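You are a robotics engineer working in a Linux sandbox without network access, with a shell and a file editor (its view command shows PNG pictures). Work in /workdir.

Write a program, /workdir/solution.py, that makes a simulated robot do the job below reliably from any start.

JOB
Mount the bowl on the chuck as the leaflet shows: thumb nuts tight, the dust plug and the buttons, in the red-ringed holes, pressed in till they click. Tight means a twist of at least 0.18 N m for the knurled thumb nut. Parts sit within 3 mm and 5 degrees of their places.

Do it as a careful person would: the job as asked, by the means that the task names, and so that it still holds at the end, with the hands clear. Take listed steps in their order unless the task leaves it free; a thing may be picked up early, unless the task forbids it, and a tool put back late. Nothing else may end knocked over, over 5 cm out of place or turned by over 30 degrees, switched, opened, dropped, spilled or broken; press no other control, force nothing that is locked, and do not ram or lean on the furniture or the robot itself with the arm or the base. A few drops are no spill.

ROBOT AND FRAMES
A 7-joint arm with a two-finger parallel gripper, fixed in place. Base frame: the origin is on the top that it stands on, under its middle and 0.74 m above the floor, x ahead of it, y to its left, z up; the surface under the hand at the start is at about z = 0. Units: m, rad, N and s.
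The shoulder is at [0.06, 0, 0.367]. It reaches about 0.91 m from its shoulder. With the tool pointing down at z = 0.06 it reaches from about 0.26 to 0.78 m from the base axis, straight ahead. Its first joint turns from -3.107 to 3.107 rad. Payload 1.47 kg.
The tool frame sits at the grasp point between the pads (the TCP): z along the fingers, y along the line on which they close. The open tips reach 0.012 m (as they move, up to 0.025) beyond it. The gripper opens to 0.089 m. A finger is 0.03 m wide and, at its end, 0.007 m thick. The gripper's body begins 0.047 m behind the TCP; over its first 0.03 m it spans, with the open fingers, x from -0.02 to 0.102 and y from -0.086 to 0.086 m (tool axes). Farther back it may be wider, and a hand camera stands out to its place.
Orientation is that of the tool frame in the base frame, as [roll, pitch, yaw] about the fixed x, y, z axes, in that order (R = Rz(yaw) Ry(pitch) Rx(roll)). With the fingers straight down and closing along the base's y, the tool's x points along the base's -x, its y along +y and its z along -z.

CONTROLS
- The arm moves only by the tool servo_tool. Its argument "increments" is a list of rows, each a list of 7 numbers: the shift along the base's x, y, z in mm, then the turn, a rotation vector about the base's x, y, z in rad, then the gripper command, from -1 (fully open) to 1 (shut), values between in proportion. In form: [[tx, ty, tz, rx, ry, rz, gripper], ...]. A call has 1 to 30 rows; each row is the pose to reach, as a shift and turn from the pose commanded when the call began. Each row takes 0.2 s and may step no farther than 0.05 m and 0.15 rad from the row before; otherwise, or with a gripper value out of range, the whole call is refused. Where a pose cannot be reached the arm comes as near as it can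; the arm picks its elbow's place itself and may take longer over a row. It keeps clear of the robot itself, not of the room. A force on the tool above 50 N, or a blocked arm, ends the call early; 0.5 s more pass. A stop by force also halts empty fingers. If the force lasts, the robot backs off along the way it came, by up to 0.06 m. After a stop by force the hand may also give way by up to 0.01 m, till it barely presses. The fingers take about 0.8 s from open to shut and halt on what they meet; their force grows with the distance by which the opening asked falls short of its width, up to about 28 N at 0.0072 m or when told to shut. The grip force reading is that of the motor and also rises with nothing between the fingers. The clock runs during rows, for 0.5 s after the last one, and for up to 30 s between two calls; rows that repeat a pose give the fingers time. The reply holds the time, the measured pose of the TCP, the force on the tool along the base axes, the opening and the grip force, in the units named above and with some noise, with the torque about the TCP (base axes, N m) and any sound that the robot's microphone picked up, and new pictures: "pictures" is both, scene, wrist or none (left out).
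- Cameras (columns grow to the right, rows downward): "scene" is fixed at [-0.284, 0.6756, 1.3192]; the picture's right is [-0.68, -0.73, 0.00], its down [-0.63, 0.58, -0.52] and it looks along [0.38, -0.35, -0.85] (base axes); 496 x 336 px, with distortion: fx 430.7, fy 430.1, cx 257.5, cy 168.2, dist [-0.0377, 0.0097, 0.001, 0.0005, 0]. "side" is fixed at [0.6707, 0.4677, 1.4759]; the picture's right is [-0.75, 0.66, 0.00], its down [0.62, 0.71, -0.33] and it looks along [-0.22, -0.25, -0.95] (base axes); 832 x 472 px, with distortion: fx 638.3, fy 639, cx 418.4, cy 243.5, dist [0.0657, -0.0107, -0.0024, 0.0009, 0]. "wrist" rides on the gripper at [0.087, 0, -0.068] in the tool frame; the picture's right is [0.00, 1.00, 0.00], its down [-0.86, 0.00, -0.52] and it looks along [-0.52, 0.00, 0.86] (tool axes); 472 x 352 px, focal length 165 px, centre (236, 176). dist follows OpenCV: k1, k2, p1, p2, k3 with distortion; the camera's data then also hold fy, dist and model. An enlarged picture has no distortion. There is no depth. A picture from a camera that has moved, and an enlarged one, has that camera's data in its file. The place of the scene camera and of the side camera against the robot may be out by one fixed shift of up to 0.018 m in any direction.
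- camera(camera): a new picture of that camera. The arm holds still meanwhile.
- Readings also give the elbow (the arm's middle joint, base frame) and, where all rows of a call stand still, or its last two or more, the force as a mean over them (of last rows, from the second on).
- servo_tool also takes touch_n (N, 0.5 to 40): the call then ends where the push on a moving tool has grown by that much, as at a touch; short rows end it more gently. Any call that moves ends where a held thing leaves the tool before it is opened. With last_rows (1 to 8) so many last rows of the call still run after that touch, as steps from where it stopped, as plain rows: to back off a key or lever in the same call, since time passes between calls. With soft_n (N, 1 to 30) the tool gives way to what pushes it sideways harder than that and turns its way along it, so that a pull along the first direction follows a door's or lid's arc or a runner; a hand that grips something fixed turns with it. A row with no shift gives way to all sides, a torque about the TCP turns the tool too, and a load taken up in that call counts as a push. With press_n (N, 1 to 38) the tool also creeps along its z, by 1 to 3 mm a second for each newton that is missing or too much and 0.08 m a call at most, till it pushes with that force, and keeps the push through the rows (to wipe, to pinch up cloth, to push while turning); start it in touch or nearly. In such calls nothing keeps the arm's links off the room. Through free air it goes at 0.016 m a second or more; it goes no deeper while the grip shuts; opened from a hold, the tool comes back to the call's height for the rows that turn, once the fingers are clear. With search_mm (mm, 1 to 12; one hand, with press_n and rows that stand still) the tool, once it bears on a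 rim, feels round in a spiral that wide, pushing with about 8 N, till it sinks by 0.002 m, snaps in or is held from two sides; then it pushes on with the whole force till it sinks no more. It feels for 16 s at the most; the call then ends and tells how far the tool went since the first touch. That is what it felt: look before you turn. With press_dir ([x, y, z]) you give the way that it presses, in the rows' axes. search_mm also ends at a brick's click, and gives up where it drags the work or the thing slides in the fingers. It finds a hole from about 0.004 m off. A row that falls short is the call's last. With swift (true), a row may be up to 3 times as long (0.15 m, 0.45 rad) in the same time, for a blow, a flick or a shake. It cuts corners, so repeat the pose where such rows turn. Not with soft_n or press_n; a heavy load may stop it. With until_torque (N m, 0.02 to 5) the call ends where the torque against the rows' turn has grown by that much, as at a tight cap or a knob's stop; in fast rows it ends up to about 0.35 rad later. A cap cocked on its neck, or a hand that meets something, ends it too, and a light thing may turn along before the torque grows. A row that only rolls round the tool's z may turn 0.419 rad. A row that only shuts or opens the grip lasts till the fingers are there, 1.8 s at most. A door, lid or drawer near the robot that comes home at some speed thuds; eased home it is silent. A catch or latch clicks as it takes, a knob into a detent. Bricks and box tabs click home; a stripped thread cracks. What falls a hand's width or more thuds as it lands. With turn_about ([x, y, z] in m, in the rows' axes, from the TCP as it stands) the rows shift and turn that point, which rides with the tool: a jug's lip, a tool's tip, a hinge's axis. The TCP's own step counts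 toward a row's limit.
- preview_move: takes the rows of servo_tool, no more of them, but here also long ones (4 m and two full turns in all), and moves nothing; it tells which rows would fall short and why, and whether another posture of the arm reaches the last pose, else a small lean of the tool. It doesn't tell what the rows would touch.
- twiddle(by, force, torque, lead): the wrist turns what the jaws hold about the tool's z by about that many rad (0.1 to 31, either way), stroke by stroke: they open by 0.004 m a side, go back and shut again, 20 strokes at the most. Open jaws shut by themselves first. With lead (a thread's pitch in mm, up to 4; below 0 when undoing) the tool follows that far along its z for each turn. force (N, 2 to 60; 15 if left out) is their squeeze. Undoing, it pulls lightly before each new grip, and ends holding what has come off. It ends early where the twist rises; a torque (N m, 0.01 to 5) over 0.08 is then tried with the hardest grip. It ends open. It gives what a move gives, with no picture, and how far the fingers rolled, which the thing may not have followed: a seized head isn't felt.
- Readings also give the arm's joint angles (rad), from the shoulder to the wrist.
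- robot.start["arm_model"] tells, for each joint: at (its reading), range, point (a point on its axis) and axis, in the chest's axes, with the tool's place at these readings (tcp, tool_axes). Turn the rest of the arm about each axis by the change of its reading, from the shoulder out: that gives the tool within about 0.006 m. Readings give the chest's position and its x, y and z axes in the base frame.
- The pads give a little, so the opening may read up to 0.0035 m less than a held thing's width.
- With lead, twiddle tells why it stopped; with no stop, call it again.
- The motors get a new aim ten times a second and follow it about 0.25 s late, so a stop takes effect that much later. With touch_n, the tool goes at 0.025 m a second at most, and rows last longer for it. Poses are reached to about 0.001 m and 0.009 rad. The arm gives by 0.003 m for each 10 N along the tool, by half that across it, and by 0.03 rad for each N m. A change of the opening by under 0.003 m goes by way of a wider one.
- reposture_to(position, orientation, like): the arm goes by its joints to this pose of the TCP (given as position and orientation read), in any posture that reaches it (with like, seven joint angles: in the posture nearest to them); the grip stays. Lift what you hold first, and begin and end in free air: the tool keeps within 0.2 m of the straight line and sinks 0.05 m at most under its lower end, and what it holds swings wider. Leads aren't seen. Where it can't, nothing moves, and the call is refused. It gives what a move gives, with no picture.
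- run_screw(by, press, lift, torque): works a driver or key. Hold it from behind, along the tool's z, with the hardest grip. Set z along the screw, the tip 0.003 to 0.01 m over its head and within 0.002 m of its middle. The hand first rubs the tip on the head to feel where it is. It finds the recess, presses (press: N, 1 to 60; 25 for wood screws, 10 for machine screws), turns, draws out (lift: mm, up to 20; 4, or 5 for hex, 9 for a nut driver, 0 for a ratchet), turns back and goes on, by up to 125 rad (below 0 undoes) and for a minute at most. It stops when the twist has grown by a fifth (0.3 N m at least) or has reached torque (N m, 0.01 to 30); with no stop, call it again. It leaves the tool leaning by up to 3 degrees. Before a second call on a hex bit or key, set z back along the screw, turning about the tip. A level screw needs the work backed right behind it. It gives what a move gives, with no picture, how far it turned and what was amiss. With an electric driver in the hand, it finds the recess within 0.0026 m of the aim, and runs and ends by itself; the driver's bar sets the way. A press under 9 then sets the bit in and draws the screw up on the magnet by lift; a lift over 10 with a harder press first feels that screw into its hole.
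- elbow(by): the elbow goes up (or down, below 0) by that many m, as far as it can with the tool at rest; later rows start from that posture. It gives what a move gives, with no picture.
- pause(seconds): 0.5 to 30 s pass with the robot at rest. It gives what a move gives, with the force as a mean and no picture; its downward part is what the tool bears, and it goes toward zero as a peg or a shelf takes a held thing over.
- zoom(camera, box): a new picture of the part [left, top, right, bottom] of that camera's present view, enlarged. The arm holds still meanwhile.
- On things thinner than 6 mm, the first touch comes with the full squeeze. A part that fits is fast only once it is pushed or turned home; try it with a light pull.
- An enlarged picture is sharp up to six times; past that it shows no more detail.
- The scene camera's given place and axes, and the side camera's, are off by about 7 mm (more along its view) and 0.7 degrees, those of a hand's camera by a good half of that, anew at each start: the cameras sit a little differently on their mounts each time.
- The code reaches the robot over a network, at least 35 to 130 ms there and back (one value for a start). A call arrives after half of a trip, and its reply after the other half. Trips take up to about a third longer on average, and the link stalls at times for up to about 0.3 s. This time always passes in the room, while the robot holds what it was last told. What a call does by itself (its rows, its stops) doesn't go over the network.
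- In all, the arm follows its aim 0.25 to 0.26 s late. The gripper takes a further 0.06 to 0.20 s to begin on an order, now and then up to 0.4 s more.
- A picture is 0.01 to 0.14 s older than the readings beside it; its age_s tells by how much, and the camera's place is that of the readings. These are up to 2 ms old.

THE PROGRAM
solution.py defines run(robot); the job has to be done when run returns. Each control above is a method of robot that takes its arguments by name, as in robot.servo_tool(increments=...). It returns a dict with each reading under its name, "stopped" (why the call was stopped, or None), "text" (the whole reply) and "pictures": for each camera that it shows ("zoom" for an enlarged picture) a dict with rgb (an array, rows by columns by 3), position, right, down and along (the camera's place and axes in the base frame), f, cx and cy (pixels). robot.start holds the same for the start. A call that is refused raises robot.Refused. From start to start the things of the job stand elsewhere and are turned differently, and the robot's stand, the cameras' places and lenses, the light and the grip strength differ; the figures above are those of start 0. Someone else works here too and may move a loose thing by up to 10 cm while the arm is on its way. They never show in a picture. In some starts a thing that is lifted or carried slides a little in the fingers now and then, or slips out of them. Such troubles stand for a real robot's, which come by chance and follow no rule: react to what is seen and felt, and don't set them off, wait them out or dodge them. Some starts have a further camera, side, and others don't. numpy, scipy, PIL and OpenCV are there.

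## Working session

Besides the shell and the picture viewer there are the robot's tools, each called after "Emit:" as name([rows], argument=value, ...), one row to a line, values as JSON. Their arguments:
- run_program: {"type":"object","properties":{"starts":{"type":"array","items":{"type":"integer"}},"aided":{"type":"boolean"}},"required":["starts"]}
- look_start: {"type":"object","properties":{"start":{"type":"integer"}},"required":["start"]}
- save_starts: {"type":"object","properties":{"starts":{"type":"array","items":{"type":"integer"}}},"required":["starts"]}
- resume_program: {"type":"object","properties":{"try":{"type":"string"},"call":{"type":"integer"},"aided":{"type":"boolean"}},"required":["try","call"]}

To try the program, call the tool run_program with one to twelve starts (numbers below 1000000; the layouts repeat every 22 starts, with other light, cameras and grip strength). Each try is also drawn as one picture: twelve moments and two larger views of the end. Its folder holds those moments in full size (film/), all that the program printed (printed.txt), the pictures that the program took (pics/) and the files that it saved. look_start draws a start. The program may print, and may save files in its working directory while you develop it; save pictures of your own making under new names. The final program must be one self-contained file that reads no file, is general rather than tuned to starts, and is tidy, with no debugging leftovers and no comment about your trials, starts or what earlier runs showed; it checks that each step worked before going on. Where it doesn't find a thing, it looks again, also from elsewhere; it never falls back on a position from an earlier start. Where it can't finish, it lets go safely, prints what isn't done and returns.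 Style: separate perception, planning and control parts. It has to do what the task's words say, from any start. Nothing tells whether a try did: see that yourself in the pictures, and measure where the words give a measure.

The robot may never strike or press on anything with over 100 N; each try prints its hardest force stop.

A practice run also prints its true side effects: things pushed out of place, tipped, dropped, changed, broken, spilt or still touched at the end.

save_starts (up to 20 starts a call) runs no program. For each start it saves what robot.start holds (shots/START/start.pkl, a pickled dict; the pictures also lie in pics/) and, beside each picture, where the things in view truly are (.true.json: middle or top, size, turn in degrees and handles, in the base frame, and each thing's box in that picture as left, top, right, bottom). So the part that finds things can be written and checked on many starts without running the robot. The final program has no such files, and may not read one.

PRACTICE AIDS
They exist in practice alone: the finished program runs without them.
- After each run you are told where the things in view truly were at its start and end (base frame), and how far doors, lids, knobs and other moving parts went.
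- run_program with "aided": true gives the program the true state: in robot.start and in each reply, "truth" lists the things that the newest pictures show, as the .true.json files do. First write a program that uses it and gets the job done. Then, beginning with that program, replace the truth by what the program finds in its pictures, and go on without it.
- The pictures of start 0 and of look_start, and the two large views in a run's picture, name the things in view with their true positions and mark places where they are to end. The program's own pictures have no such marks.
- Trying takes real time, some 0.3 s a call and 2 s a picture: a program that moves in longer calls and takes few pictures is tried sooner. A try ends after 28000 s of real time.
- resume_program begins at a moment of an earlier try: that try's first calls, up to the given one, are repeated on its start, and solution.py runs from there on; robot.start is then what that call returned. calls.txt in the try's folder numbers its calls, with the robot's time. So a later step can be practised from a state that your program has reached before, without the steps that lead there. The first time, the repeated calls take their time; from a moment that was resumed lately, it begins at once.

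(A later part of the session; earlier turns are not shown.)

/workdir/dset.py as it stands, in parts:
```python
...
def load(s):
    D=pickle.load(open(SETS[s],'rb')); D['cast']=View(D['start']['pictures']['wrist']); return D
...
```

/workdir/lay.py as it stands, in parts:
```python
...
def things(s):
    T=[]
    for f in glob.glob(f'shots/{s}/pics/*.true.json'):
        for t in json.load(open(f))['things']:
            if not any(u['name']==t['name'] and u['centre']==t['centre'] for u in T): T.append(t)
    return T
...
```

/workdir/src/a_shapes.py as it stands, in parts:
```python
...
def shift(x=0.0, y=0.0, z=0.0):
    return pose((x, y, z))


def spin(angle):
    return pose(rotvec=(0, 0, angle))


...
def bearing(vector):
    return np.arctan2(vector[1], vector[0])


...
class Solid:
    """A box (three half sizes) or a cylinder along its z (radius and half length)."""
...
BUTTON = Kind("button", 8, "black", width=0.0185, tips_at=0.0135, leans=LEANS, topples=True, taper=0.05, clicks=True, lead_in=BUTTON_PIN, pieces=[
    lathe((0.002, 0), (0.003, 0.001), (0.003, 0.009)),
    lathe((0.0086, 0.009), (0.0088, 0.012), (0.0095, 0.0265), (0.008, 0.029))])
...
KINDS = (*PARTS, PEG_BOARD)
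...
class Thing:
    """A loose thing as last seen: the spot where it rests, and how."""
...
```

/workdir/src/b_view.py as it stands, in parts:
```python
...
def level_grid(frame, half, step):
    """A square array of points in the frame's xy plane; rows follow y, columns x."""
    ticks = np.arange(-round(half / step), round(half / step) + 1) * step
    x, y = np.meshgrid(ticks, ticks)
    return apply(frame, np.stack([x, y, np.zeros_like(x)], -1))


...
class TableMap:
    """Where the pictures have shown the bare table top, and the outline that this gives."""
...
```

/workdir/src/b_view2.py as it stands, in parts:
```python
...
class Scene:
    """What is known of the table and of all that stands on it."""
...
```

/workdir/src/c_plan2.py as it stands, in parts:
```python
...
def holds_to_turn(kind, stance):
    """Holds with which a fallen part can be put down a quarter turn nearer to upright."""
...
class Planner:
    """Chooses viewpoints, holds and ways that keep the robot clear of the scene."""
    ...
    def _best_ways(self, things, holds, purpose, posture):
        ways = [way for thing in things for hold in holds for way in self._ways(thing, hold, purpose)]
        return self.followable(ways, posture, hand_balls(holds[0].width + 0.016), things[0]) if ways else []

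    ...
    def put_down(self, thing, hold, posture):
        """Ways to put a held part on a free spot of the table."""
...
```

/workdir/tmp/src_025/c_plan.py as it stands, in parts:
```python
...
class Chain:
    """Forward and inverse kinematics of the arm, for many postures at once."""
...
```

```bash
cd /workdir && cat dev.py devx.py state.py lg.sh pics.py; ls; ls runs | tail -30
```

```text
# ---- development wrapper (not part of the final program) ----
import pickle, time, traceback, os
np.set_printoptions(precision=4, suppress=True, linewidth=200)
LOG = []; DATA = []; N = [0]; CUR = {}
def log(*a):
    LOG.append(' '.join(map(str, a)))
def say(*a):
    log('!!', *a); CUR['said'] = CUR.get('said', 0) + 1
    if CUR['said'] < 9 or a[0] != 'setback:': print('[%d]' % N[0], *a)
SKIP = {"joints allow a turn about the tool's z of",'text','pictures','truth','elbow','chest position','chest axes','joint angles','clock','position','orientation','force','moment','grip_width','grip_force','stopped','mean force'}
class Spy:
    def __init__(s, robot): s.r = robot; s.start = robot.start; s.Refused = robot.Refused
    def __getattr__(s, name):
        def call(**k):
            N[0] += 1
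            try: r = getattr(s.r, name)(**k)
            except s.r.Refused as e:
                log('REFUSED', name, str(e)[:150]); N[0] -= 1; raise
            if 'truth' in r: CUR['truth'] = r['truth']
            if name == 'zoom': CUR['pic'] = r['pictures']['zoom']; log(N[0], 'zoom', np.round(k['box']), r.get('position')); return r
            if 'position' not in r:
                if 'short' in r['text']: log(N[0], name, r['text'][:200])
                return r
            opts = {a: b for a, b in k.items() if a not in ('increments', 'position', 'orientation', 'like')}
            if name == 'servo_tool': opts = (len(k['increments']), np.round(k['increments'][-1][:3], 1).tolist(), round(k['increments'][-1][6], 2), opts)
            if name == 'reposture_to':
                opts = np.round(k['like'], 2)
                if np.abs(np.array(r['joint angles']) - k['like']).max() > .15: log('   posture differs', np.round(r['joint angles'], 2))
            if name == 'twiddle' or 'out of reach' in r['text']: log('   joints', np.round(r['joint angles'], 2), r.get("joints allow a turn about the tool's z of"))
            log(N[0], '%.0fs' % r['clock'], name, opts, '->', r['position'], 'F', r.get('mean force', r['force']), 'M', r['moment'], 'w %.1f g%.0f' % (r['grip_width'] * 1e3, r['grip_force']), (r['stopped'] or '')[:75], {a: b for a, b in r.items() if a not in SKIP and not a.startswith('stopped')} or '')
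            return r
        return call
def traced(cls, name, show=lambda *a: ''):
    f = getattr(cls, name)
    def g(self, *a, **k):
        log('==', name, show(self, *a)); return f(self, *a, **k)
    setattr(cls, name, g)
D_ = lambda t: '%s %s %s' % (t.kind.name, t.stance, t.spot[:2, 3])
traced(Handler, 'inspect', lambda s, t: D_(t)); traced(Handler, 'take', lambda s, t, seat: D_(t)); traced(Handler, 'put_down', lambda s: s.hold.ends); traced(Handler, 'make_room')
traced(Handler, 'search', lambda s, k: k.name); traced(Job, 'fit', lambda s, t: D_(t)); traced(Job, 'mount', lambda s, t: t.kind.name)
_rec = Handler.recover
def recover(self, thing, setback):
    say('setback:', setback, D_(thing) if thing else ''); return _rec(self, thing, setback)
Handler.recover = recover
_trav = Handler.travel
def travel(self, ways):
    w = _trav(self, ways)
    if w is None: log('   no way')
    elif len(w.poses) == 6: log('   shove', w.poses[2][:3, 3], w.poses[3][:3, 3], 'cost %.1f' % w.cost)
    elif w.hold is not None:
        g = w.poses[2]; log('   way: ends', w.hold.ends, 'cost %.1f tilt %.2f open %.0f' % (w.cost, np.arccos(min(1, -g[2, 2])) * np.sign(g[2, 0]), 1e3 * (w.opening - w.hold.width)), 'goal', g[:3, 3])
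    return w
Handler.travel = travel
def dump(job):
    T = lambda t: dict(vars(t), kind=t.kind.name); sc = job.scene; lens = job.eye.lens
    return dict(tag='state', call=N[0], start={k: v for k, v in job.arm.robot.start.items() if k in ('arm_model', 'chest position')},
                chuck=job.chuck, seat=job.eye.seat, mount=job.eye.mount, lens={k: getattr(lens, k) for k in ('size', 'focal', 'centre', 'cast', 'level', 'frame', 'given')},
                bare=np.packbits(sc.table.bare), outline=sc.table.outline, fixed=[(s.frame, tuple(s.half)) for s in sc.fixed], things=[T(t) for t in sc.things],
                seats=[T(t) for t in job.seats], mounted=[job.seats.index(t) for t in sc.mounted], opening=job.arm.asked_opening)
def restore(spy, S):
    K = {k.name: k for k in KINDS}; T = lambda d: Thing(**dict(d, kind=K[d['kind']])); new = lambda c, **k: (lambda o: (o.__dict__.update(k), o)[1])(c.__new__(c))
    spy.start = dict(spy.pause(seconds=0.5), **S['start']); arm = Arm(spy); arm.asked_opening = S['opening']
    pts = level_grid(shift(0.2, 0), 1.0, TableMap.STEP); n = pts.shape[0]
    sc = Scene(new(TableMap, points=pts, bare=np.unpackbits(S['bare'])[:n * n].reshape(n, n) > 0, outline=S['outline']), [Solid(*s) for s in S['fixed']])
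    job = new(Job, arm=arm, eye=new(Eye, robot=spy, arm=arm, lens=new(View, **S['lens']), mount=S['mount'], seat=S['seat']), scene=sc, planner=Planner(arm.chain, sc),
              hold=None, taken=None, chuck=S['chuck'], seats=[T(t) for t in S['seats']])
    sc.things = [T(t) for t in S['things']]; sc.mounted = [job.seats[i] for i in S['mounted']]
    return job
_mount = Job.mount
def mount(self, seat):
    DATA.append(dump(self)); return _mount(self, seat)
Job.mount = mount
STATE = None
#DEVX
def run(robot):
    t0 = time.time(); spy = Spy(robot)
    try:
        job = restore(spy, STATE) if STATE else Job(spy); CUR['job'] = job; main(job); say('done')
    except Stuck as e: say('STUCK', e, job.left_to_do())
    except Exception: say(traceback.format_exc()[-900:])
    finally:
        try: job.stand_clear()
        except Exception: say(traceback.format_exc()[-400:])
        print('calls', N[0], 'real %.0fs' % (time.time() - t0), 'cpu %.0fs' % time.process_time())
        open('log.txt', 'w').write('\n'.join(LOG)); pickle.dump(DATA, open('data.pkl', 'wb'))
def main(job): job.run()
def keep(tag, job, *more):
    DATA.append(dict(tag=tag, pic=CUR['pic'], tool=job.arm.tool.copy(), opening=job.arm.opening, cam=job.eye.mount @ job.eye.seat,
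                     cast=job.eye.lens.cast, level=job.eye.lens.level, truth=CUR.get('truth'), call=N[0], more=more))
_slid = Handler.jaw_has_slid
def has_slid(self):
    k, before = self.hold.kind, self.hold.tool.copy(); r = _slid(self)
    keep('hand', self, k.name, before)
    if r:
        m, t = pose_gap(np.linalg.inv(before), np.linalg.inv(self.hold.tool)); log('   slid', k.name, np.round(m * 1e3, 1), 'pitch %.1f' % np.degrees(t[1]))
    return r
Handler.jaw_has_slid = has_slid
_sm = shows_mounted
def shows_mounted(view, seat):
    c = _sm(view, seat); keep('seat', CUR['job'], seat.kind.name, seat.frame)
    if not c: say('not seen', seat.kind.name)
    return c
_rr = red_rings
def red_rings(view, jaw, leeway):
    r = _rr(view, jaw, leeway)
    if leeway < .005: log('   rings', [None if x is None else np.round(1e3 * (apply(np.linalg.inv(jaw), x) - h)[:2], 1) for x, h in zip(r, RED_HOLES)]); keep('rings', CUR['job'], jaw)
    return r
_pt = Job.press_top
def press_top(self, seat, force):
    e = _pt(self, seat, force); log('   top excess %.1f' % (e * 1e3), seat.kind.name, force); return e
Job.press_top = press_top
_ins = Job.insert
def insert(self, kind, goal):
    n = N[0]; ok = _ins(self, kind, goal); log('   insert', kind.name, ok, 'calls', N[0] - n, 'off', np.round(1e3 * (self.arm.tool - goal)[:3, 3], 1))
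    if not ok: say('insert failed', kind.name)
    return ok
Job.insert = insert
_cu = Eye.close_up
def close_up(self, point, radius):
    v = _cu(self, point, radius); v.call = N[0]; v.rec = dict(pic=CUR['pic'], tool=self.arm.tool.copy(), opening=self.arm.opening, cam=self.mount @ self.seat, cast=self.lens.cast, level=self.lens.level, truth=CUR.get('truth'), call=N[0]); return v
Eye.close_up = close_up
_me = measure
def measure(views, guess, leeway, fine=True):
    t, m = _me(views, guess, leeway, fine)
    if fine:
        tr = [x for v in views for x in v.rec['truth'] or [] if np.linalg.norm(np.array(x['centre']) - t.middle) < .012]
        log('   measured', t.stance, '%.2f' % m, 'head %.0f' % np.degrees(t.heading), 'true tilt %s err %s' % (tr[0]['tilt'], np.round(1e3 * (t.middle - tr[0]['centre']), 1)) if tr else '')
        if guess.kind.topples: DATA.append(dict(tag='measure', kind=guess.kind.name, guess=guess.spot, recs=[v.rec for v in views], true=tr[0] if tr else None, found=(t.stance, t.spot)))
    return t, m
"""state.py run call -> tmp/state.py holding the last dumped state at or before the call"""
import sys,pickle,zlib,base64
D=[d for d in pickle.load(open(f'runs/{sys.argv[1]}/data.pkl','rb')) if d['tag']=='state']
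print([ (d['call'],len(d['mounted'])) for d in D])
d=[d for d in D if d['call']<=int(sys.argv[2])][-1]; print('using',d['call'])
open('tmp/state.py','w').write("import zlib, base64\nSTATE = pickle.loads(zlib.decompress(base64.b64decode('%s')))\n"%base64.b64encode(zlib.compress(pickle.dumps(d))).decode())
#!/bin/bash
# lg.sh run from to [width]
awk -v a=$2 -v b=$3 '{ if ($1 ~ /^[0-9]+$/) n=$1; if (n>=a && n<=b) print }' runs/$1/log.txt | grep -v ' zoom ' | sed "s/servo_tool //; s/reposture_to/rep/; s/'touch_n': /t/; s/the force on the tool changed by as much as was asked.*the com/TOUCH/; s/stopped in row/row/; s/, {})/)/; s/'press_dir': \[0, 0, -1\], //; s/ M \[[^]]*\]//; s/, /,/g" | cut -c1-${4:-190}
import sys,glob,re
from dset import *
def zoomfiles(run):
    calls=[int(l.split()[0]) for l in open(f'runs/{run}/log.txt') if ' zoom ' in l[:12]]
    files=sorted(glob.glob(f'runs/{run}/pics/*_zoom.png'),key=lambda f:int(f.split('/')[-1].split('_')[0]))
    assert len(calls)==len(files),(len(calls),len(files))
    return dict(zip(calls,files))
if __name__=='__main__':
    ims=[]
    for a in sys.argv[1:]:
        if '_' in a: Z=zoomfiles(a); continue
        c=int(a); c=min(k for k in Z if k>=c)
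        im=np.array(Image.open(Z[c]).convert('RGB')); cv2.putText(im,str(c),(5,22),0,.7,(0,255,0),2); ims.append(im)
    sheet(ims,4,size=(378,282))
ba0.py
ba1.py
col0.py
dev.py
devdrop.py
devdrop2.py
devh.py
devr.py
devself.py
devx.py
dset.py
exp1.py
exp2.py
exp3.py
explib.py
geo.py
kin0.py
kinv.py
kinv2.py
lay.py
lg.sh
meas1.py
mk.sh
mont.py
mosaic0.py
pics
pics.py
runs
shots
solution.py
src
src_bak1
start0
state.py
t1.py
t10.py
t11.py
t12.py
t13.py
t14.py
t15.py
t16.py
t17.py
t18.py
t19.py
t2.py
t20.py
t21.py
t22.py
t23.py
t24.py
t25.py
t26.py
t27.py
t28.py
t29.py
t3.py
t30.py
t31.py
t32.py
t33.py
t34.py
t35.py
t4.py
t5.py
t6.py
t7.py
t8.py
t9.py
t_plan.py
t_table.py
tmp
026_start3
026_start5
026_start8
026_start9
027_start0
027_start1
027_start10
027_start11
027_start12
027_start14
027_start16
027_start2
027_start5
027_start6
027_start8
028_start1
028_start14
029_start0
030_start0
031_start0
032_start0
032_start1
032_start11
032_start12
032_start13
032_start15
032_start16
032_start3
032_start6
032_start9
```

```bash
cd /workdir && cat t7.py | head -60; cat t33.py | head -30; cat dset.py; grep -n "way:\|== mount\|!!\|no way" runs/032_start1/log.txt | tail -70
```

```text
from dset import *
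import json
NM={'bowl jaw':JAW,'knurled thumb nut':NUT,'red dust plug':PLUG,'rubber button':BUTTON,'upturned cherry bowl':BOWL,'peg board':PEG_BOARD}
def desc(w):
    g=w.poses[len(w.poses)//2]; return 'ends %s cost %.1f tilt %.2f open %.0f side %.0f/%.0f q %s'%(w.hold.ends,w.cost,np.arccos(min(1,-g[2,2]))*np.sign(g[2,0]),(w.opening-w.hold.width)*1e3,1e3*np.linalg.norm(w.poses[1]-g),1e3*np.linalg.norm(w.poses[3]-g),np.round(w.posture,1))
def scene_of(s):
    D=full(s); sc=Scene(D['tm'],chuck_solids(D['C'])+leaflet_solids(find_leaflet(D['S'],D['tm'])))
    for v in D['S']+D['V']: sc.note(v)
    groups={}
    for t,v,T,w in D['P']: groups.setdefault((t['name'],*t['centre']),[t,[]])[1].append(v)
    for t,vs in groups.values():
        th,m=measure(vs,Thing(NM[t['name']],shift(*t['centre'][:2])),.015)
        sc.things=[u for u in sc.things if not(u.kind is th.kind and np.linalg.norm(u.spot[:2,3]-th.spot[:2,3])<.025)]+[th]
    return D,sc
if __name__=='__main__':
  for s in map(int,sys.argv[1:]):
    D,sc=scene_of(s); ch=Chain(D['start']); pl=Planner(ch,sc); q=np.array([0,0,0,2,0,1.1,0])
    print('start',s,[len(sc.loose(k)) for k in KINDS],D['C'][:2,3])
    for seat in seats_on(D['C']):
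        L=sc.loose(seat.kind)
        if not L: print('  none',seat.kind.name); sc.mounted.append(seat); continue
        th=L[0]; t0=time.time()
        for n in range(4):
            w=pl.take(th,seat,q)
            if not w: print('  NO WAY',th.kind.name,th.stance,th.spot[:2,3]); break
            w=w[0]; sc.things.remove(th); odd=w.hold.ends!='seated' or w.cost>3
            if odd: print('  ',th.kind.name,th.stance,th.spot[:2,3],desc(w))
            if w.hold.ends=='seated':
                p=pl.seat(seat,[w.hold],q)
                if odd or not p: print('      seat',desc(p[0]) if p else None)
                break
            p=pl.put_down(th,w.hold,q)
            if not p: print('  NO PUT'); break
            th=p[0].thing; sc.things.append(th); print('      put',th.spot[:2,3],desc(p[0]))
        if th in sc.things: sc.things.remove(th)
        sc.mounted.append(seat)
    print('  last dt %.1f'%(time.time()-t0))
from dset import *
import types
def rv(d):
    like=types.SimpleNamespace(cast=d['cast'],level=d['level']); v=View(d['pic'],like); v.frame=v.given=d['tool']@d['cam']
    v.hand=[apply(d['tool'],p) for p in hand_pieces(d['opening'])]; v.hidden=v.silhouette([s.outline() for s in STAND]+v.hand); return v
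if __name__=='__main__':
  ims=[]; n=0
  for f in sorted(glob.glob('runs/02[67]_*/data.pkl')):
    for d in pickle.load(open(f,'rb')):
        if d['tag']!='hand' or d['more'][0]!='jaw': continue
        v=rv(d); fr=d['tool']@np.linalg.inv(d['more'][1]); r=jaw_in_hand(v,d['tool'],fr); n+=1
        m=v.silhouette([apply(fr,p) for p in JAW.pieces])&~v.hidden
        if r is None or abs(pose_gap(fr,r)[1]).max()>.035:
            print(f[5:16],d['call'],None if r is None else np.round(np.linalg.norm(pose_gap(fr,r)[1]),2),'table share %.2f'%v.table[m].mean())
            im=v.rgb.copy(); cv2.drawContours(im,cv2.findContours(m.astype(np.uint8),0,1)[0],-1,(0,255,0),1); cv2.putText(im,f[9:16]+' %d'%d['call'],(5,22),0,.7,(0,255,0),2); ims.append(im)
  print(n); sheet(ims[:12],4,size=(378,282))
import pickle,time,glob,sys
from PIL import Image
exec(''.join(open(f).read() for f in sorted(glob.glob('src/[abc]_*.py'))))
np.set_printoptions(precision=4,suppress=True,linewidth=170)
SETS={int(f.split('start')[1].split('/')[0]):f for f in glob.glob('runs/01[678]_start*/data.pkl')}
def load(s):
    D=pickle.load(open(SETS[s],'rb')); D['cast']=View(D['start']['pictures']['wrist']); return D
def sheet(ims,cols,name='tmp/m.png',size=None):
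    if size: ims=[cv2.resize(i,size,interpolation=cv2.INTER_AREA) for i in ims]
    ims=list(ims)+[ims[0]*0]*(-len(ims)%cols)
    Image.fromarray(np.vstack([np.hstack(ims[i:i+cols]) for i in range(0,len(ims),cols)])).save(name)
def full(s):
    D=load(s); S=[View(p,D['cast']) for tag,p,*_ in D['shots'] if tag=='survey']; D['fixed']=[View(p) for k,p in D['start']['pictures'].items() if k!='wrist']
    tm=TableMap(S+D['fixed']); V=[View(p,D['cast']) for tag,p,*_ in D['shots'] if tag=='chuck']
    mount=np.linalg.inv(pose(D['start']['position'],Rotation.from_euler('xyz',D['start']['orientation']).as_rotvec()))@D['cast'].given
    for v,x in zip(S+V,D['shots']): v.frame=v.given=x[2]@mount
    f=f'tmp/calb{s}.pkl'
    try: C,seat=pickle.load(open(f,'rb'))
    except: C,seat=calibrate(V+S,find_chuck(S,tm)); pickle.dump((C,seat),open(f,'wb'))
    P=[(tag[1],View(p,D['cast']),T,w) for tag,p,T,w,q in D['shots'] if tag[0]=='part']
    for p in P: p[1].given=p[2]@mount
    for v in S+V+[p[1] for p in P]: v.frame=v.given@seat
    for v,(tag,p,T,w,q) in zip(S+V+[p[1] for p in P],D['shots']): v.hidden=v.silhouette([x.outline() for x in STAND]+[apply(T,x) for x in hand_pieces(w)])
    D.update(S=S,V=V,P=P,C=C,seat=seat,tm=TableMap(S+D['fixed'])); return D
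43:== mount dust plug
58:   way: ends seated cost 1.0 tilt -0.20 open 16 goal [ 0.3987 -0.2025  0.0525]
67:   way: ends seated cost 1.6 tilt -0.20 open 16 goal [ 0.3305 -0.0796  0.1204]
75:== mount jaw
89:   way: ends seated cost 0.1 tilt 0.00 open 16 goal [0.4115 0.1502 0.0268]
99:   way: ends seated cost 0.5 tilt -0.00 open 16 goal [ 0.3295 -0.121   0.1147]
111:== mount jaw
124:   way: ends upright cost 9.5 tilt 0.25 open 16 goal [0.2256 0.1235 0.0258]
131:!! setback: the jaw is not in the fingers jaw upright [0.2243 0.1656]
149:   way: ends upright cost 8.3 tilt 0.25 open 16 goal [0.2154 0.1208 0.0258]
156:!! setback: the jaw is not in the fingers jaw upright [0.2154 0.1629]
173:   way: ends seated cost 4.4 tilt 0.20 open 16 goal [0.2343 0.175  0.0293]
183:   way: ends seated cost 1.7 tilt 0.20 open 16 goal [ 0.3681 -0.0803  0.1171]
195:== mount jaw
207:   way: ends seated cost 0.1 tilt 0.00 open 16 goal [0.4855 0.3326 0.0268]
217:   way: ends seated cost 1.2 tilt -0.00 open 16 goal [ 0.3298 -0.0397  0.1143]
229:== mount jaw
241:   way: ends seated cost 0.1 tilt 0.00 open 16 goal [0.3053 0.3904 0.0268]
251:   way: ends seated cost 1.5 tilt -0.00 open 16 goal [ 0.2881 -0.0798  0.115 ]
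281:== mount thumb nut
293:   way: ends upright cost 5.7 tilt -0.30 open 16 goal [ 0.4723 -0.0107  0.0353]
302:   way: ends upright cost 4.9 tilt -0.30 open 16 goal [0.4683 0.204  0.0354]
322:   way: ends seated cost 0.0 tilt 0.00 open 16 goal [0.4604 0.2    0.032 ]
331:   way: ends seated cost 1.3 tilt 0.00 open 16 goal [ 0.3291 -0.1265  0.1298]
349:== mount button
363:   way: ends upright cost 7.1 tilt 0.25 open 16 goal [ 0.3491 -0.2247  0.0415]
373:   way: ends upright cost 5.2 tilt 0.25 open 16 goal [0.4879 0.1153 0.0425]
393:   way: ends seated cost 0.0 tilt 0.00 open 16 goal [0.4801 0.1191 0.0386]
402:   way: ends seated cost 2.0 tilt 0.00 open 16 goal [ 0.2949 -0.1619  0.1275]
410:== mount button
423:   way: ends seated cost 2.5 tilt -0.35 open 16 goal [ 0.459  -0.1503  0.0422]
432:   way: ends seated cost 2.2 tilt -0.35 open 16 goal [ 0.4132 -0.1139  0.1314]
440:== mount button
455:   way: ends seated cost 0.0 tilt 0.00 open 16 goal [ 0.5069 -0.207   0.0386]
464:!! setback: the button is not in the fingers button upright [ 0.5069 -0.207 ]
483:   way: ends upright cost 2.2 tilt 1.05 open 16 goal [ 0.5134 -0.0268  0.0275]
490:!! setback: the button is not in the fingers button lying [ 0.5123 -0.0384]
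508:   way: ends lying cost 4.8 tilt -0.35 open 16 goal [ 0.5153 -0.0059  0.0305]
517:   way: ends lying cost 4.6 tilt -0.35 open 16 goal [0.4806 0.1223 0.0303]
537:   way: ends lying cost 4.2 tilt -0.05 open 16 goal [0.4807 0.1208 0.0272]
546:   way: ends lying cost 4.0 tilt -0.05 open 16 goal [0.4798 0.1211 0.0272]
566:   way: ends lying cost 4.2 tilt -0.05 open 16 goal [0.4804 0.1207 0.0272]
575:   way: ends lying cost 4.0 tilt -0.05 open 16 goal [0.4805 0.1208 0.0268]
595:   way: ends lying cost 4.2 tilt -0.05 open 16 goal [0.4808 0.1207 0.0272]
604:   way: ends lying cost 4.0 tilt -0.05 open 16 goal [0.4798 0.1204 0.0271]
624:   way: ends lying cost 4.1 tilt 0.05 open 16 goal [0.4807 0.1208 0.0272]
633:   way: ends lying cost 4.0 tilt 0.05 open 16 goal [0.4803 0.1208 0.0277]
653:   way: ends lying cost 4.1 tilt -0.05 open 16 goal [0.4811 0.1206 0.0272]
662:   way: ends lying cost 4.0 tilt -0.05 open 16 goal [0.4802 0.121  0.027 ]
682:   way: ends lying cost 4.2 tilt -0.05 open 16 goal [0.4807 0.1209 0.0272]
691:   way: ends lying cost 4.0 tilt -0.05 open 16 goal [0.4803 0.1209 0.0271]
711:   way: ends lying cost 4.2 tilt -0.05 open 16 goal [0.4807 0.1212 0.0272]
718:!! setback: the button is not in the fingers button lying [0.4804 0.1203]
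735:   way: ends lying cost 4.1 tilt -0.05 open 16 goal [0.4622 0.0674 0.0272]
744:   way: ends lying cost 4.1 tilt -0.05 open 16 goal [0.4802 0.1204 0.0275]
764:   way: ends lying cost 4.2 tilt -0.05 open 16 goal [0.481  0.1216 0.0272]
773:   way: ends lying cost 4.0 tilt -0.05 open 16 goal [0.4804 0.121  0.0268]
793:   way: ends lying cost 4.2 tilt -0.05 open 16 goal [0.4808 0.1207 0.0272]
802:   way: ends lying cost 4.1 tilt -0.05 open 16 goal [0.48   0.121  0.0271]
822:   way: ends lying cost 4.2 tilt -0.05 open 16 goal [0.4803 0.1209 0.0272]
831:   way: ends lying cost 4.0 tilt -0.05 open 16 goal [0.4808 0.1209 0.027 ]
851:   way: ends lying cost 4.2 tilt -0.05 open 16 goal [0.4812 0.1209 0.0272]
860:   way: ends lying cost 4.0 tilt -0.05 open 16 goal [0.4804 0.1205 0.0269]
880:   way: ends lying cost 4.2 tilt -0.05 open 16 goal [0.4815 0.1208 0.0272]
889:   way: ends lying cost 4.0 tilt -0.05 open 16 goal [0.4808 0.1211 0.0271]
896:!! STUCK a button could not be mounted ['thumb nut (3)', 'button (6)', 'bowl (1)']
```

```bash
cd /workdir && cat > st.py <<'EOF'
from dset import *
def states(run): return [d for d in pickle.load(open(f'runs/{run}/data.pkl','rb')) if d['tag']=='state']
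def world(run,call):
    S=[d for d in states(run) if d['call']<=call][-1]
    K={k.name:k for k in KINDS}; T=lambda d: Thing(**dict(d,kind=K[d['kind']])); new=lambda c,**k:(lambda o:(o.__dict__.update(k),o)[1])(c.__new__(c))
    pts=level_grid(shift(0.2,0),1.0,TableMap.STEP); n=pts.shape[0]
    sc=Scene(new(TableMap,points=pts,bare=np.unpackbits(S['bare'])[:n*n].reshape(n,n)>0,outline=S['outline']),[Solid(*s) for s in S['fixed']])
    sc.things=[T(t) for t in S['things']]; seats=[T(t) for t in S['seats']]; sc.mounted=[seats[i] for i in S['mounted']]
    return sc,Planner(Chain(S['start']),sc),seats,S['chuck']
def desc(w):
    g=w.goal; return 'ends %s cost %.1f tilt %.2f head %.0f open %.0f at %s q %s'%(w.hold.ends,w.cost,np.arccos(min(1,-g[2,2]))*np.sign(g[2,0]),np.degrees(bearing(g[:,0])),(w.opening-w.hold.width)*1e3,g[:3,3],np.round(w.posture,1))
Q=np.array([0,0,0,2,0,1.1,0])
EOF
cat > t36.py <<'EOF'
from st import *
sc,pl,seats,C=world('032_start1',500)
seat=[s for s in seats if s.kind is BUTTON][2]
for h in range(-180,180,20):
    th=Thing(BUTTON,shift(.48,.12)@spin(np.radians(h)),'lying'); sc.things.append(th)
    ws=pl._best_ways([th],holds_to_turn(BUTTON,'lying'),'take',Q)
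    print(h,desc(ws[0]) if ws else None)
    if ws:
        p=pl.put_down(th,ws[0].hold,Q); print('      ',desc(p[0]) if p else None)
    sc.things.remove(th)
EOF
python t36.py; ./lg.sh 032_start1 495 550; ./lg.sh 032_start1 120 135
```

```text
-180 ends upright cost 0.7 tilt -0.35 head -180 open 16 at [0.4741 0.12   0.0314] q [ 0.2  0.2 -0.1  2.6 -1.1  0.  -1.9]
       ends upright cost 3.7 tilt 1.17 head -74 open 16 at [0.474  0.1411 0.0261] q [ 1.   0.7 -0.2  1.9 -0.9  1.3  2.7]
-160 ends upright cost 0.6 tilt -0.35 head -160 open 16 at [0.4745 0.118  0.0314] q [ 0.2  0.2  0.2  2.7  0.4 -0.1  2.7]
       ends upright cost 4.3 tilt 1.17 head -59 open 16 at [0.4687 0.1388 0.0261] q [ 1.2  0.7 -0.4  2.2 -1.   1.1  2.7]
-140 None
-120 None
-100 None
-80 ends upright cost 0.4 tilt -0.35 head -80 open 16 at [0.481  0.1142 0.0314] q [0.1 0.3 0.1 2.3 0.6 0.6 1. ]
       ends upright cost 3.1 tilt 1.17 head -89 open 16 at [0.4796 0.142  0.0261] q [ 0.8  0.8 -0.1  1.7 -0.7  1.6  2.7]
-60 ends upright cost 0.3 tilt -0.35 head -60 open 16 at [0.4829 0.1149 0.0314] q [0.1 0.3 0.  2.2 0.5 0.8 0.8]
       ends upright cost 3.3 tilt 1.17 head -74 open 16 at [0.474  0.1411 0.0261] q [ 1.   0.7 -0.2  1.9 -0.9  1.3  2.7]
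-40 ends upright cost 0.3 tilt -0.35 head -40 open 16 at [0.4845 0.1162 0.0314] q [0.1 0.4 0.1 2.1 0.3 0.9 0.6]
       ends upright cost 3.8 tilt 1.17 head -59 open 16 at [0.4687 0.1388 0.0261] q [ 1.3  0.7 -0.5  2.2 -0.9  1.1  2.6]
-20 ends upright cost 0.8 tilt -0.35 head -20 open 16 at [0.4855 0.118  0.0314] q [0.1 0.4 0.1 2.1 0.2 1.  0.4]
       ends upright cost 4.2 tilt 1.17 head -14 open 16 at [0.4587 0.1253 0.0261] q [ 1.8  1.2 -0.7  2.7  0.9 -0.7  0.9]
0 ends upright cost 1.9 tilt -0.35 head 0 open 16 at [0.4859 0.12   0.0314] q [0.2 0.5 0.  2.  0.1 1.  0.2]
       ends upright cost 3.7 tilt 1.17 head -104 open 16 at [0.4853 0.1413 0.0261] q [ 0.8  1.  -0.2  1.4 -0.5  1.7  2.6]
20 ends upright cost 1.2 tilt -0.35 head 20 open 16 at [0.4855 0.122  0.0314] q [ 0.3  0.5 -0.   2.  -0.   1.  -0. ]
       ends upright cost 3.5 tilt 1.17 head -89 open 16 at [0.4796 0.142  0.0261] q [ 0.8  0.8 -0.1  1.7 -0.7  1.6  2.7]
40 ends upright cost 0.3 tilt -0.35 head 40 open 16 at [0.4845 0.1238 0.0314] q [ 0.4  0.5 -0.   2.  -0.1  1.  -0.3]
       ends upright cost 3.7 tilt 1.17 head -74 open 16 at [0.474  0.1411 0.0261] q [ 1.   0.7 -0.2  1.9 -0.9  1.3  2.7]
60 ends upright cost 0.3 tilt -0.42 head 60 open 16 at [0.4835 0.1261 0.0317] q [ 0.4  0.5  0.   2.  -0.3  1.  -0.4]
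       ends upright cost 3.3 tilt 1.10 head -104 open 16 at [0.4854 0.1415 0.0272] q [ 0.6  0.9  0.   1.5 -0.6  1.7  2.7]
80 ends upright cost 0.3 tilt -0.35 head 80 open 16 at [0.481  0.1258 0.0314] q [ 0.4  0.4 -0.   2.2 -0.4  0.8 -0.7]
       ends upright cost 3.0 tilt 1.17 head -104 open 16 at [0.4853 0.1413 0.0261] q [ 0.8  1.  -0.2  1.4 -0.5  1.7  2.6]
100 ends upright cost 0.4 tilt -0.35 head 100 open 16 at [0.479  0.1258 0.0314] q [ 0.3  0.3  0.1  2.3 -0.6  0.7 -0.9]
       ends upright cost 3.1 tilt 1.17 head -89 open 16 at [0.4796 0.142  0.0261] q [ 0.8  0.8 -0.1  1.7 -0.7  1.6  2.7]
120 ends upright cost 0.5 tilt -0.35 head 120 open 16 at [0.4771 0.1251 0.0314] q [ 0.4  0.3  0.   2.4 -0.7  0.6 -1.1]
       ends upright cost 3.3 tilt 1.17 head -59 open 16 at [0.4687 0.1388 0.0261] q [ 1.2  0.7 -0.4  2.2 -1.   1.1  2.7]
140 ends upright cost 0.6 tilt -0.35 head 140 open 16 at [0.4755 0.1238 0.0314] q [ 0.3  0.2  0.1  2.5 -0.9  0.4 -1.3]
       ends upright cost 3.8 tilt 1.17 head -59 open 16 at [0.4687 0.1388 0.0261] q [ 1.3  0.7 -0.5  2.2 -0.9  1.1  2.6]
160 ends upright cost 0.7 tilt -0.35 head 160 open 16 at [0.4745 0.122  0.0314] q [ 0.2  0.2  0.1  2.5 -1.1  0.2 -1.5]
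       ends upright cost 3.5 tilt 1.17 head -89 open 16 at [0.4796 0.142  0.0261] q [ 0.8  0.8 -0.1  1.7 -0.7  1.5  2.7]
495 885s (2,[0.0,0.0,0.0],1.0) -> [0.4803,0.1203,0.0271] F [0.16,-0.07,0.42] w 18.9 g28  
496 887s (9,[0.0,0.0,40.0],1.0) -> [0.4802,0.12,0.067] F [0.3,0.7,0.6] w 18.9 g28  
497 889s (6,[0.0,0.0,60.5],1.0) -> [0.4811,0.1208,0.1278] F [0.6,0.1,-0.6] w 18.9 g28  
== put_down lying
498 890s rep [ 0.27  0.28  0.02  2.34 -0.09  0.55 -0.87] -> [0.4802,0.12,0.1273] F [-0.1,-0.9,1.0] w 18.9 g28  
   way: ends lying cost 4.0 tilt -0.05 open 16 goal [0.4798 0.1204 0.0271]
500 893s (3,[-0.0,-0.0,-60.5],1.0,{t4}) -> [0.4802,0.1205,0.0667] F [-0.5,-0.1,-0.4] w 18.9 g28  
501 895s (7,[0.0,0.0,-34.0],1.0,{t3}) -> [0.4794,0.1205,0.0334] F [-0.9,0.0,-0.8] w 18.9 g27  
502 898s (23,[0.0,0.0,-11.0],1.0,{t1.5}) -> [0.4796,0.1205,0.0272] F [0.8,0.0,0.6] w 18.9 g28 row 15: the force on the tool changed by as much as was asked; t 
503 900s (1,[0.0,0.0,0.0],0.22) -> [0.4796,0.1205,0.0271] F [-0.37,-0.26,-0.01] w 33.8 g0  
504 901s (5,[0.2,-0.1,39.9],0.22) -> [0.4802,0.1199,0.0668] F [0.4,-0.1,1.2] w 33.8 g0  
505 902s (2,[0.0,0.0,58.2],0.22) -> [0.4785,0.1205,0.1249] F [-0.8,0.8,-0.1] w 33.8 g0  
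== inspect button lying [0.48 0.12]
506 904s rep [ 0.1   0.17 -0.    2.38 -0.    0.59 -1.58] -> [0.4897,0.0431,0.1602] F [0.2,0.3,0.4] w 33.8 g0  
507 905s rep [ 0.1   0.28 -0.    2.39 -0.    0.47 -1.58] -> [0.4905,0.0433,0.1183] F [1.0,0.0,-0.7] w 33.8 g0  
508 906s (1,[0.0,0.0,0.0],-1.0) -> [0.4903,0.0434,0.1183] F [0.11,0.17,-0.36] w 88.3 g0  
511 910s rep [ 0.21  0.21  0.    2.29 -0.    0.64  1.05] -> [0.5059,0.0979,0.1672] F [-0.6,-0.5,0.3] w 88.3 g0  
   measured lying 0.80 head -108 true tilt 87 err [-0.2  0.3 -0.1]
== take button lying [0.4804 0.1199]
514 914s (1,[0.0,0.0,0.0],0.22) -> [0.5059,0.0977,0.167] F [0.24,-0.05,-0.14] w 34.8 g0  
515 916s rep [ 0.3   0.28 -0.01  2.34 -0.07  0.55  2.24] -> [0.4806,0.1202,0.1249] F [0.5,0.1,-0.6] w 34.8 g0  
   way: ends lying cost 4.1 tilt 0.05 open 16 goal [0.4807 0.1208 0.0272]
518 918s (2,[0.0,0.0,-58.0],0.22,{t5}) -> [0.4799,0.1203,0.067] F [0.8,-0.1,-0.5] w 34.8 g0  
519 921s (9,[0.0,0.0,-40.0],0.22,{t4}) -> [0.4808,0.1208,0.0278] F [0.7,0.2,0.0] w 34.8 g0  
520 922s (2,[0.0,0.0,0.0],1.0) -> [0.4807,0.1207,0.0277] F [-0.02,-0.01,0.09] w 19.0 g28  
521 925s (9,[0.0,0.0,40.0],1.0) -> [0.4806,0.1205,0.0669] F [-0.3,0.0,0.4] w 19.0 g28  
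522 926s (6,[0.0,0.0,60.5],1.0) -> [0.4808,0.1211,0.1274] F [-1.2,0.0,0.0] w 19.0 g28  
== put_down lying
523 928s rep [ 0.34  0.27 -0.05  2.34 -0.05  0.55  2.24] -> [0.4802,0.1205,0.1273] F [0.1,-0.5,0.2] w 19.0 g28  
   way: ends lying cost 4.0 tilt 0.05 open 16 goal [0.4803 0.1208 0.0277]
525 931s (3,[-0.0,0.0,-60.5],1.0,{t4}) -> [0.4808,0.1211,0.0682] F [-0.2,0.8,0.5] w 19.0 g28  
526 932s (7,[0.0,0.0,-34.0],1.0,{t3}) -> [0.4807,0.1211,0.0333] F [-0.1,0.2,-0.3] w 19.0 g28  
527 936s (23,[0.0,0.0,-11.0],1.0,{t1.5}) -> [0.4802,0.121,0.0274] F [-0.4,0.0,-0.3] w 19.0 g28 row 14: the force on the tool changed by as much as was asked; t 
528 937s (1,[0.0,0.0,0.0],0.22) -> [0.4802,0.121,0.0274] F [-0.05,-0.06,-0.2] w 34.1 g0  
529 939s (6,[0.1,-0.2,40.3],0.22) -> [0.4798,0.1207,0.0673] F [0.9,0.3,-0.2] w 34.1 g0  
530 940s (2,[0.0,0.0,57.5],0.22) -> [0.4799,0.1204,0.1244] F [0.0,0.0,0.7] w 34.1 g0  
== inspect button lying [0.48 0.12]
531 942s rep [ 0.47  0.2   0.    2.34 -0.    0.61  1.73] -> [0.4563,0.202,0.1599] F [0.0,-0.2,0.8] w 34.1 g0  
532 942s rep [ 0.47  0.31  0.    2.34 -0.    0.49  1.73] -> [0.4566,0.2021,0.1188] F [-0.2,-0.1,0.8] w 34.1 g0  
533 944s (1,[0.0,0.0,0.0],-1.0) -> [0.4564,0.202,0.118] F [-0.06,0.05,0.12] w 88.9 g0  
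536 948s rep [ 0.35  0.23  0.    2.27 -0.    0.65 -0.9 ] -> [0.4928,0.1585,0.1669] F [-1.0,0.9,-0.7] w 88.9 g0  
   measured lying 0.81 head -110 true tilt 87 err [ 0.3  0.1 -0.1]
== take button lying [0.4807 0.1197]
539 951s (1,[0.0,0.0,0.0],0.22) -> [0.493,0.1587,0.1669] F [0.07,0.2,0.14] w 34.2 g0  
540 952s rep [ 0.3   0.28 -0.01  2.34 -0.07  0.55 -0.87] -> [0.4802,0.1209,0.1246] F [0.5,0.0,0.0] w 34.2 g0  
   way: ends lying cost 4.1 tilt -0.05 open 16 goal [0.4811 0.1206 0.0272]
543 955s (2,[0.0,0.0,-58.0],0.22,{t5}) -> [0.4815,0.1212,0.0679] F [0.4,0.0,0.4] w 34.2 g0  
544 957s (9,[0.0,0.0,-40.0],0.22,{t4}) -> [0.4811,0.1208,0.0271] F [0.1,-0.8,0.0] w 34.2 g0  
545 959s (2,[0.0,0.0,0.0],1.0) -> [0.481,0.1207,0.027] F [-0.14,0.01,0.09] w 19.0 g28  
546 961s (9,[0.0,0.0,40.0],1.0) -> [0.4807,0.1209,0.0671] F [0.2,1.2,0.0] w 19.0 g28  
547 963s (6,[0.0,0.0,60.5],1.0) -> [0.4808,0.1206,0.1272] F [0.7,-1.0,0.0] w 19.0 g28  
== put_down lying
548 964s rep [ 0.28  0.28  0.01  2.34 -0.09  0.55 -0.87] -> [0.4799,0.1215,0.1267] F [-0.7,0.5,-0.3] w 19.0 g28  
   way: ends lying cost 4.0 tilt -0.05 open 16 goal [0.4802 0.121  0.027 ]
550 967s (3,[-0.0,-0.0,-60.5],1.0,{t4}) -> [0.4804,0.121,0.0669] F [0.3,0.0,-0.2] w 19.0 g28  
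121 171s rep [ 0.82 -0.44  0.    2.83 -0.    0.75 -0.02] -> [0.2579,0.2106,0.2115] F [-0.4,-0.6,-1.4] w 88.9 g0  
   measured upright 0.88 head -149 true tilt 0 err [-0.6 -0.1  0. ]
== take jaw upright [0.2154 0.1629]
124 174s (1,[0.0,0.0,0.0],-0.73) -> [0.2578,0.2106,0.2113] F [0.13,-0.03,-0.2] w 76.5 g0  
125 176s rep [ 0.55 -0.16 -0.06  2.78 -1.27  0.15  0.3 ] -> [0.3769,0.21,0.1887] F [0.3,0.4,0.0] w 76.5 g0  
126 178s rep [ 0.28  0.13 -0.12  2.73 -2.54 -0.45  0.62] -> [0.215,0.1208,0.1198] F [0.2,0.3,-0.2] w 76.5 g0  
   way: ends upright cost 8.3 tilt 0.25 open 16 goal [0.2154 0.1208 0.0258]
129 181s (2,[-0.0,-0.0,-53.9],-0.73,{t5}) -> [0.2153,0.1209,0.0653] F [0.4,0.0,0.3] w 76.5 g0  
130 183s (9,[0.0,0.0,-40.0],-0.73,{t4}) -> [0.2162,0.1218,0.0266] F [0.1,-0.6,-1.1] w 76.5 g0  
131 185s (2,[0.0,0.0,0.0],1.0) -> [0.216,0.1209,0.0281] F [1.38,-0.09,4.17] w 58.0 g23  
132 186s (9,[0.0,0.0,40.0],1.0) -> [0.2156,0.1215,0.0413] F [-0.6,0.5,0.5] w 0.2 g22 row 5: the held thing left the tool; the commanded pose is now t 
133 189s (8,[-0.2,-0.7,85.0],1.0) -> [0.216,0.1211,0.1269] F [-0.5,0.2,-0.6] w 0.2 g23  
!! setback: the jaw is not in the fingers jaw upright [0.2154 0.1629]
134 189s (1,[0.0,0.0,3.1],1.0) -> [0.2154,0.1207,0.1298] F [-0.1,-0.4,-0.3] w 0.2 g22  
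135 192s rep [ 0.53 -0.23 -0.18  2.8  -1.35  0.17 -1.03] -> [0.4051,0.1663,0.209] F [-0.1,-0.3,-0.6] w 0.2 g22  
```

```bash
cd /workdir && for f in runs/02[4-9]_*/log.txt runs/03*/log.txt; do grep -A3 -E "\(2, \[0.0, 0.0, 0.0\], 1.0.* w (5[5-9]|6[0-3])\.[0-9] g2" $f | sed "s/servo_tool //; s/ M \[[^]]*\]//" | cut -c1-150 | sed "s|^|${f:5:11} |"; done | head -60
```

```text
025_start4/ 142 192s (2, [0.0, 0.0, 0.0], 1.0, {}) -> [0.2118, 0.2545, 0.022] F [-0.31, -0.21, 0.83] w 60.3 g28  
025_start4/ 143 194s (8, [0.0, 0.0, 40.0], 1.0, {}) -> [0.211, 0.2543, 0.0632] F [-0.1, 0.3, -1.4] w 60.3 g28  
025_start4/ 144 196s (6, [0.0, 0.0, 60.5], 1.0, {}) -> [0.2112, 0.2549, 0.1225] F [-0.3, 1.0, -1.7] w 60.3 g28  
025_start4/ == put_down upright
027_start0/ 108 147s (2, [0.0, 0.0, 0.0], 1.0, {}) -> [0.2423, 0.2659, 0.023] F [0.15, -0.27, 0.5] w 60.4 g28  
027_start0/ 109 150s (9, [0.0, 0.0, 40.0], 1.0, {}) -> [0.242, 0.2659, 0.0633] F [-0.3, 0.5, -1.4] w 60.4 g27  
027_start0/ 110 152s (6, [0.0, 0.0, 60.5], 1.0, {}) -> [0.2423, 0.2658, 0.1236] F [0.5, 0.5, -2.1] w 60.4 g28  
027_start0/ == put_down upright
027_start14 168 270s (2, [0.0, 0.0, 0.0], 1.0, {}) -> [0.0574, 0.3102, 0.0221] F [0.04, -0.13, 0.4] w 60.3 g28  
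027_start14 169 272s (9, [10.4, 38.6, 12.0], 1.0, {}) -> [0.0675, 0.3492, 0.0349] F [-0.8, 0.5, -2.2] w 60.3 g28  
027_start14 170 275s (8, [0.0, 0.0, 88.5], 1.0, {}) -> [0.068, 0.3483, 0.1237] F [-0.2, 0.8, -2.4] w 60.3 g28  
027_start14 == put_down upright
032_start1/ 110 153s (2, [0.0, 0.0, 0.0], 1.0, {}) -> [0.2267, 0.1228, 0.0282] F [1.87, -1.13, 7.7] w 57.5 g27  
032_start1/ 111 155s (9, [0.0, 0.0, 40.0], 1.0, {}) -> [0.2256, 0.1232, 0.0408] F [-0.4, -0.1, -0.1] w 0.1 g23 stopped in row 5: the held thing left the tool; the
032_start1/ 112 158s (8, [-0.0, 0.3, 85.5], 1.0, {}) -> [0.2256, 0.1242, 0.1268] F [-0.2, 0.2, -0.5] w 0.1 g22  
032_start1/ !! setback: the jaw is not in the fingers jaw upright [0.2243 0.1656]
032_start1/ --
032_start1/ 131 185s (2, [0.0, 0.0, 0.0], 1.0, {}) -> [0.216, 0.1209, 0.0281] F [1.38, -0.09, 4.17] w 58.0 g23  
032_start1/ 132 186s (9, [0.0, 0.0, 40.0], 1.0, {}) -> [0.2156, 0.1215, 0.0413] F [-0.6, 0.5, 0.5] w 0.2 g22 stopped in row 5: the held thing left the tool; the c
032_start1/ 133 189s (8, [-0.2, -0.7, 85.0], 1.0, {}) -> [0.216, 0.1211, 0.1269] F [-0.5, 0.2, -0.6] w 0.2 g23  
032_start1/ !! setback: the jaw is not in the fingers jaw upright [0.2154 0.1629]
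032_start12 267 454s (2, [0.0, 0.0, 0.0], 1.0, {}) -> [-0.1608, 0.4517, 0.0229] F [-0.08, -0.14, 0.31] w 60.3 g26  
032_start12 268 456s (9, [0.0, 0.0, 40.0], 1.0, {}) -> [-0.1604, 0.453, 0.0629] F [0.4, -0.6, -1.0] w 60.3 g26  
032_start12 269 458s (6, [0.0, 0.0, 60.5], 1.0, {}) -> [-0.1613, 0.452, 0.1239] F [0.2, 0.4, -2.2] w 60.3 g26  
032_start12 == put_down upright
032_start13 77 102s (2, [0.0, 0.0, 0.0], 1.0, {}) -> [0.2222, 0.2318, 0.0227] F [-0.02, 0.12, 0.56] w 60.3 g28  
032_start13 78 105s (9, [0.0, 0.0, 40.0], 1.0, {}) -> [0.2214, 0.2307, 0.0632] F [0.5, -0.3, -2.0] w 60.3 g28  
032_start13 79 106s (6, [0.0, 0.0, 60.5], 1.0, {}) -> [0.2215, 0.232, 0.1243] F [-0.2, 0.6, -2.3] w 60.3 g28  
032_start13 == put_down upright
```

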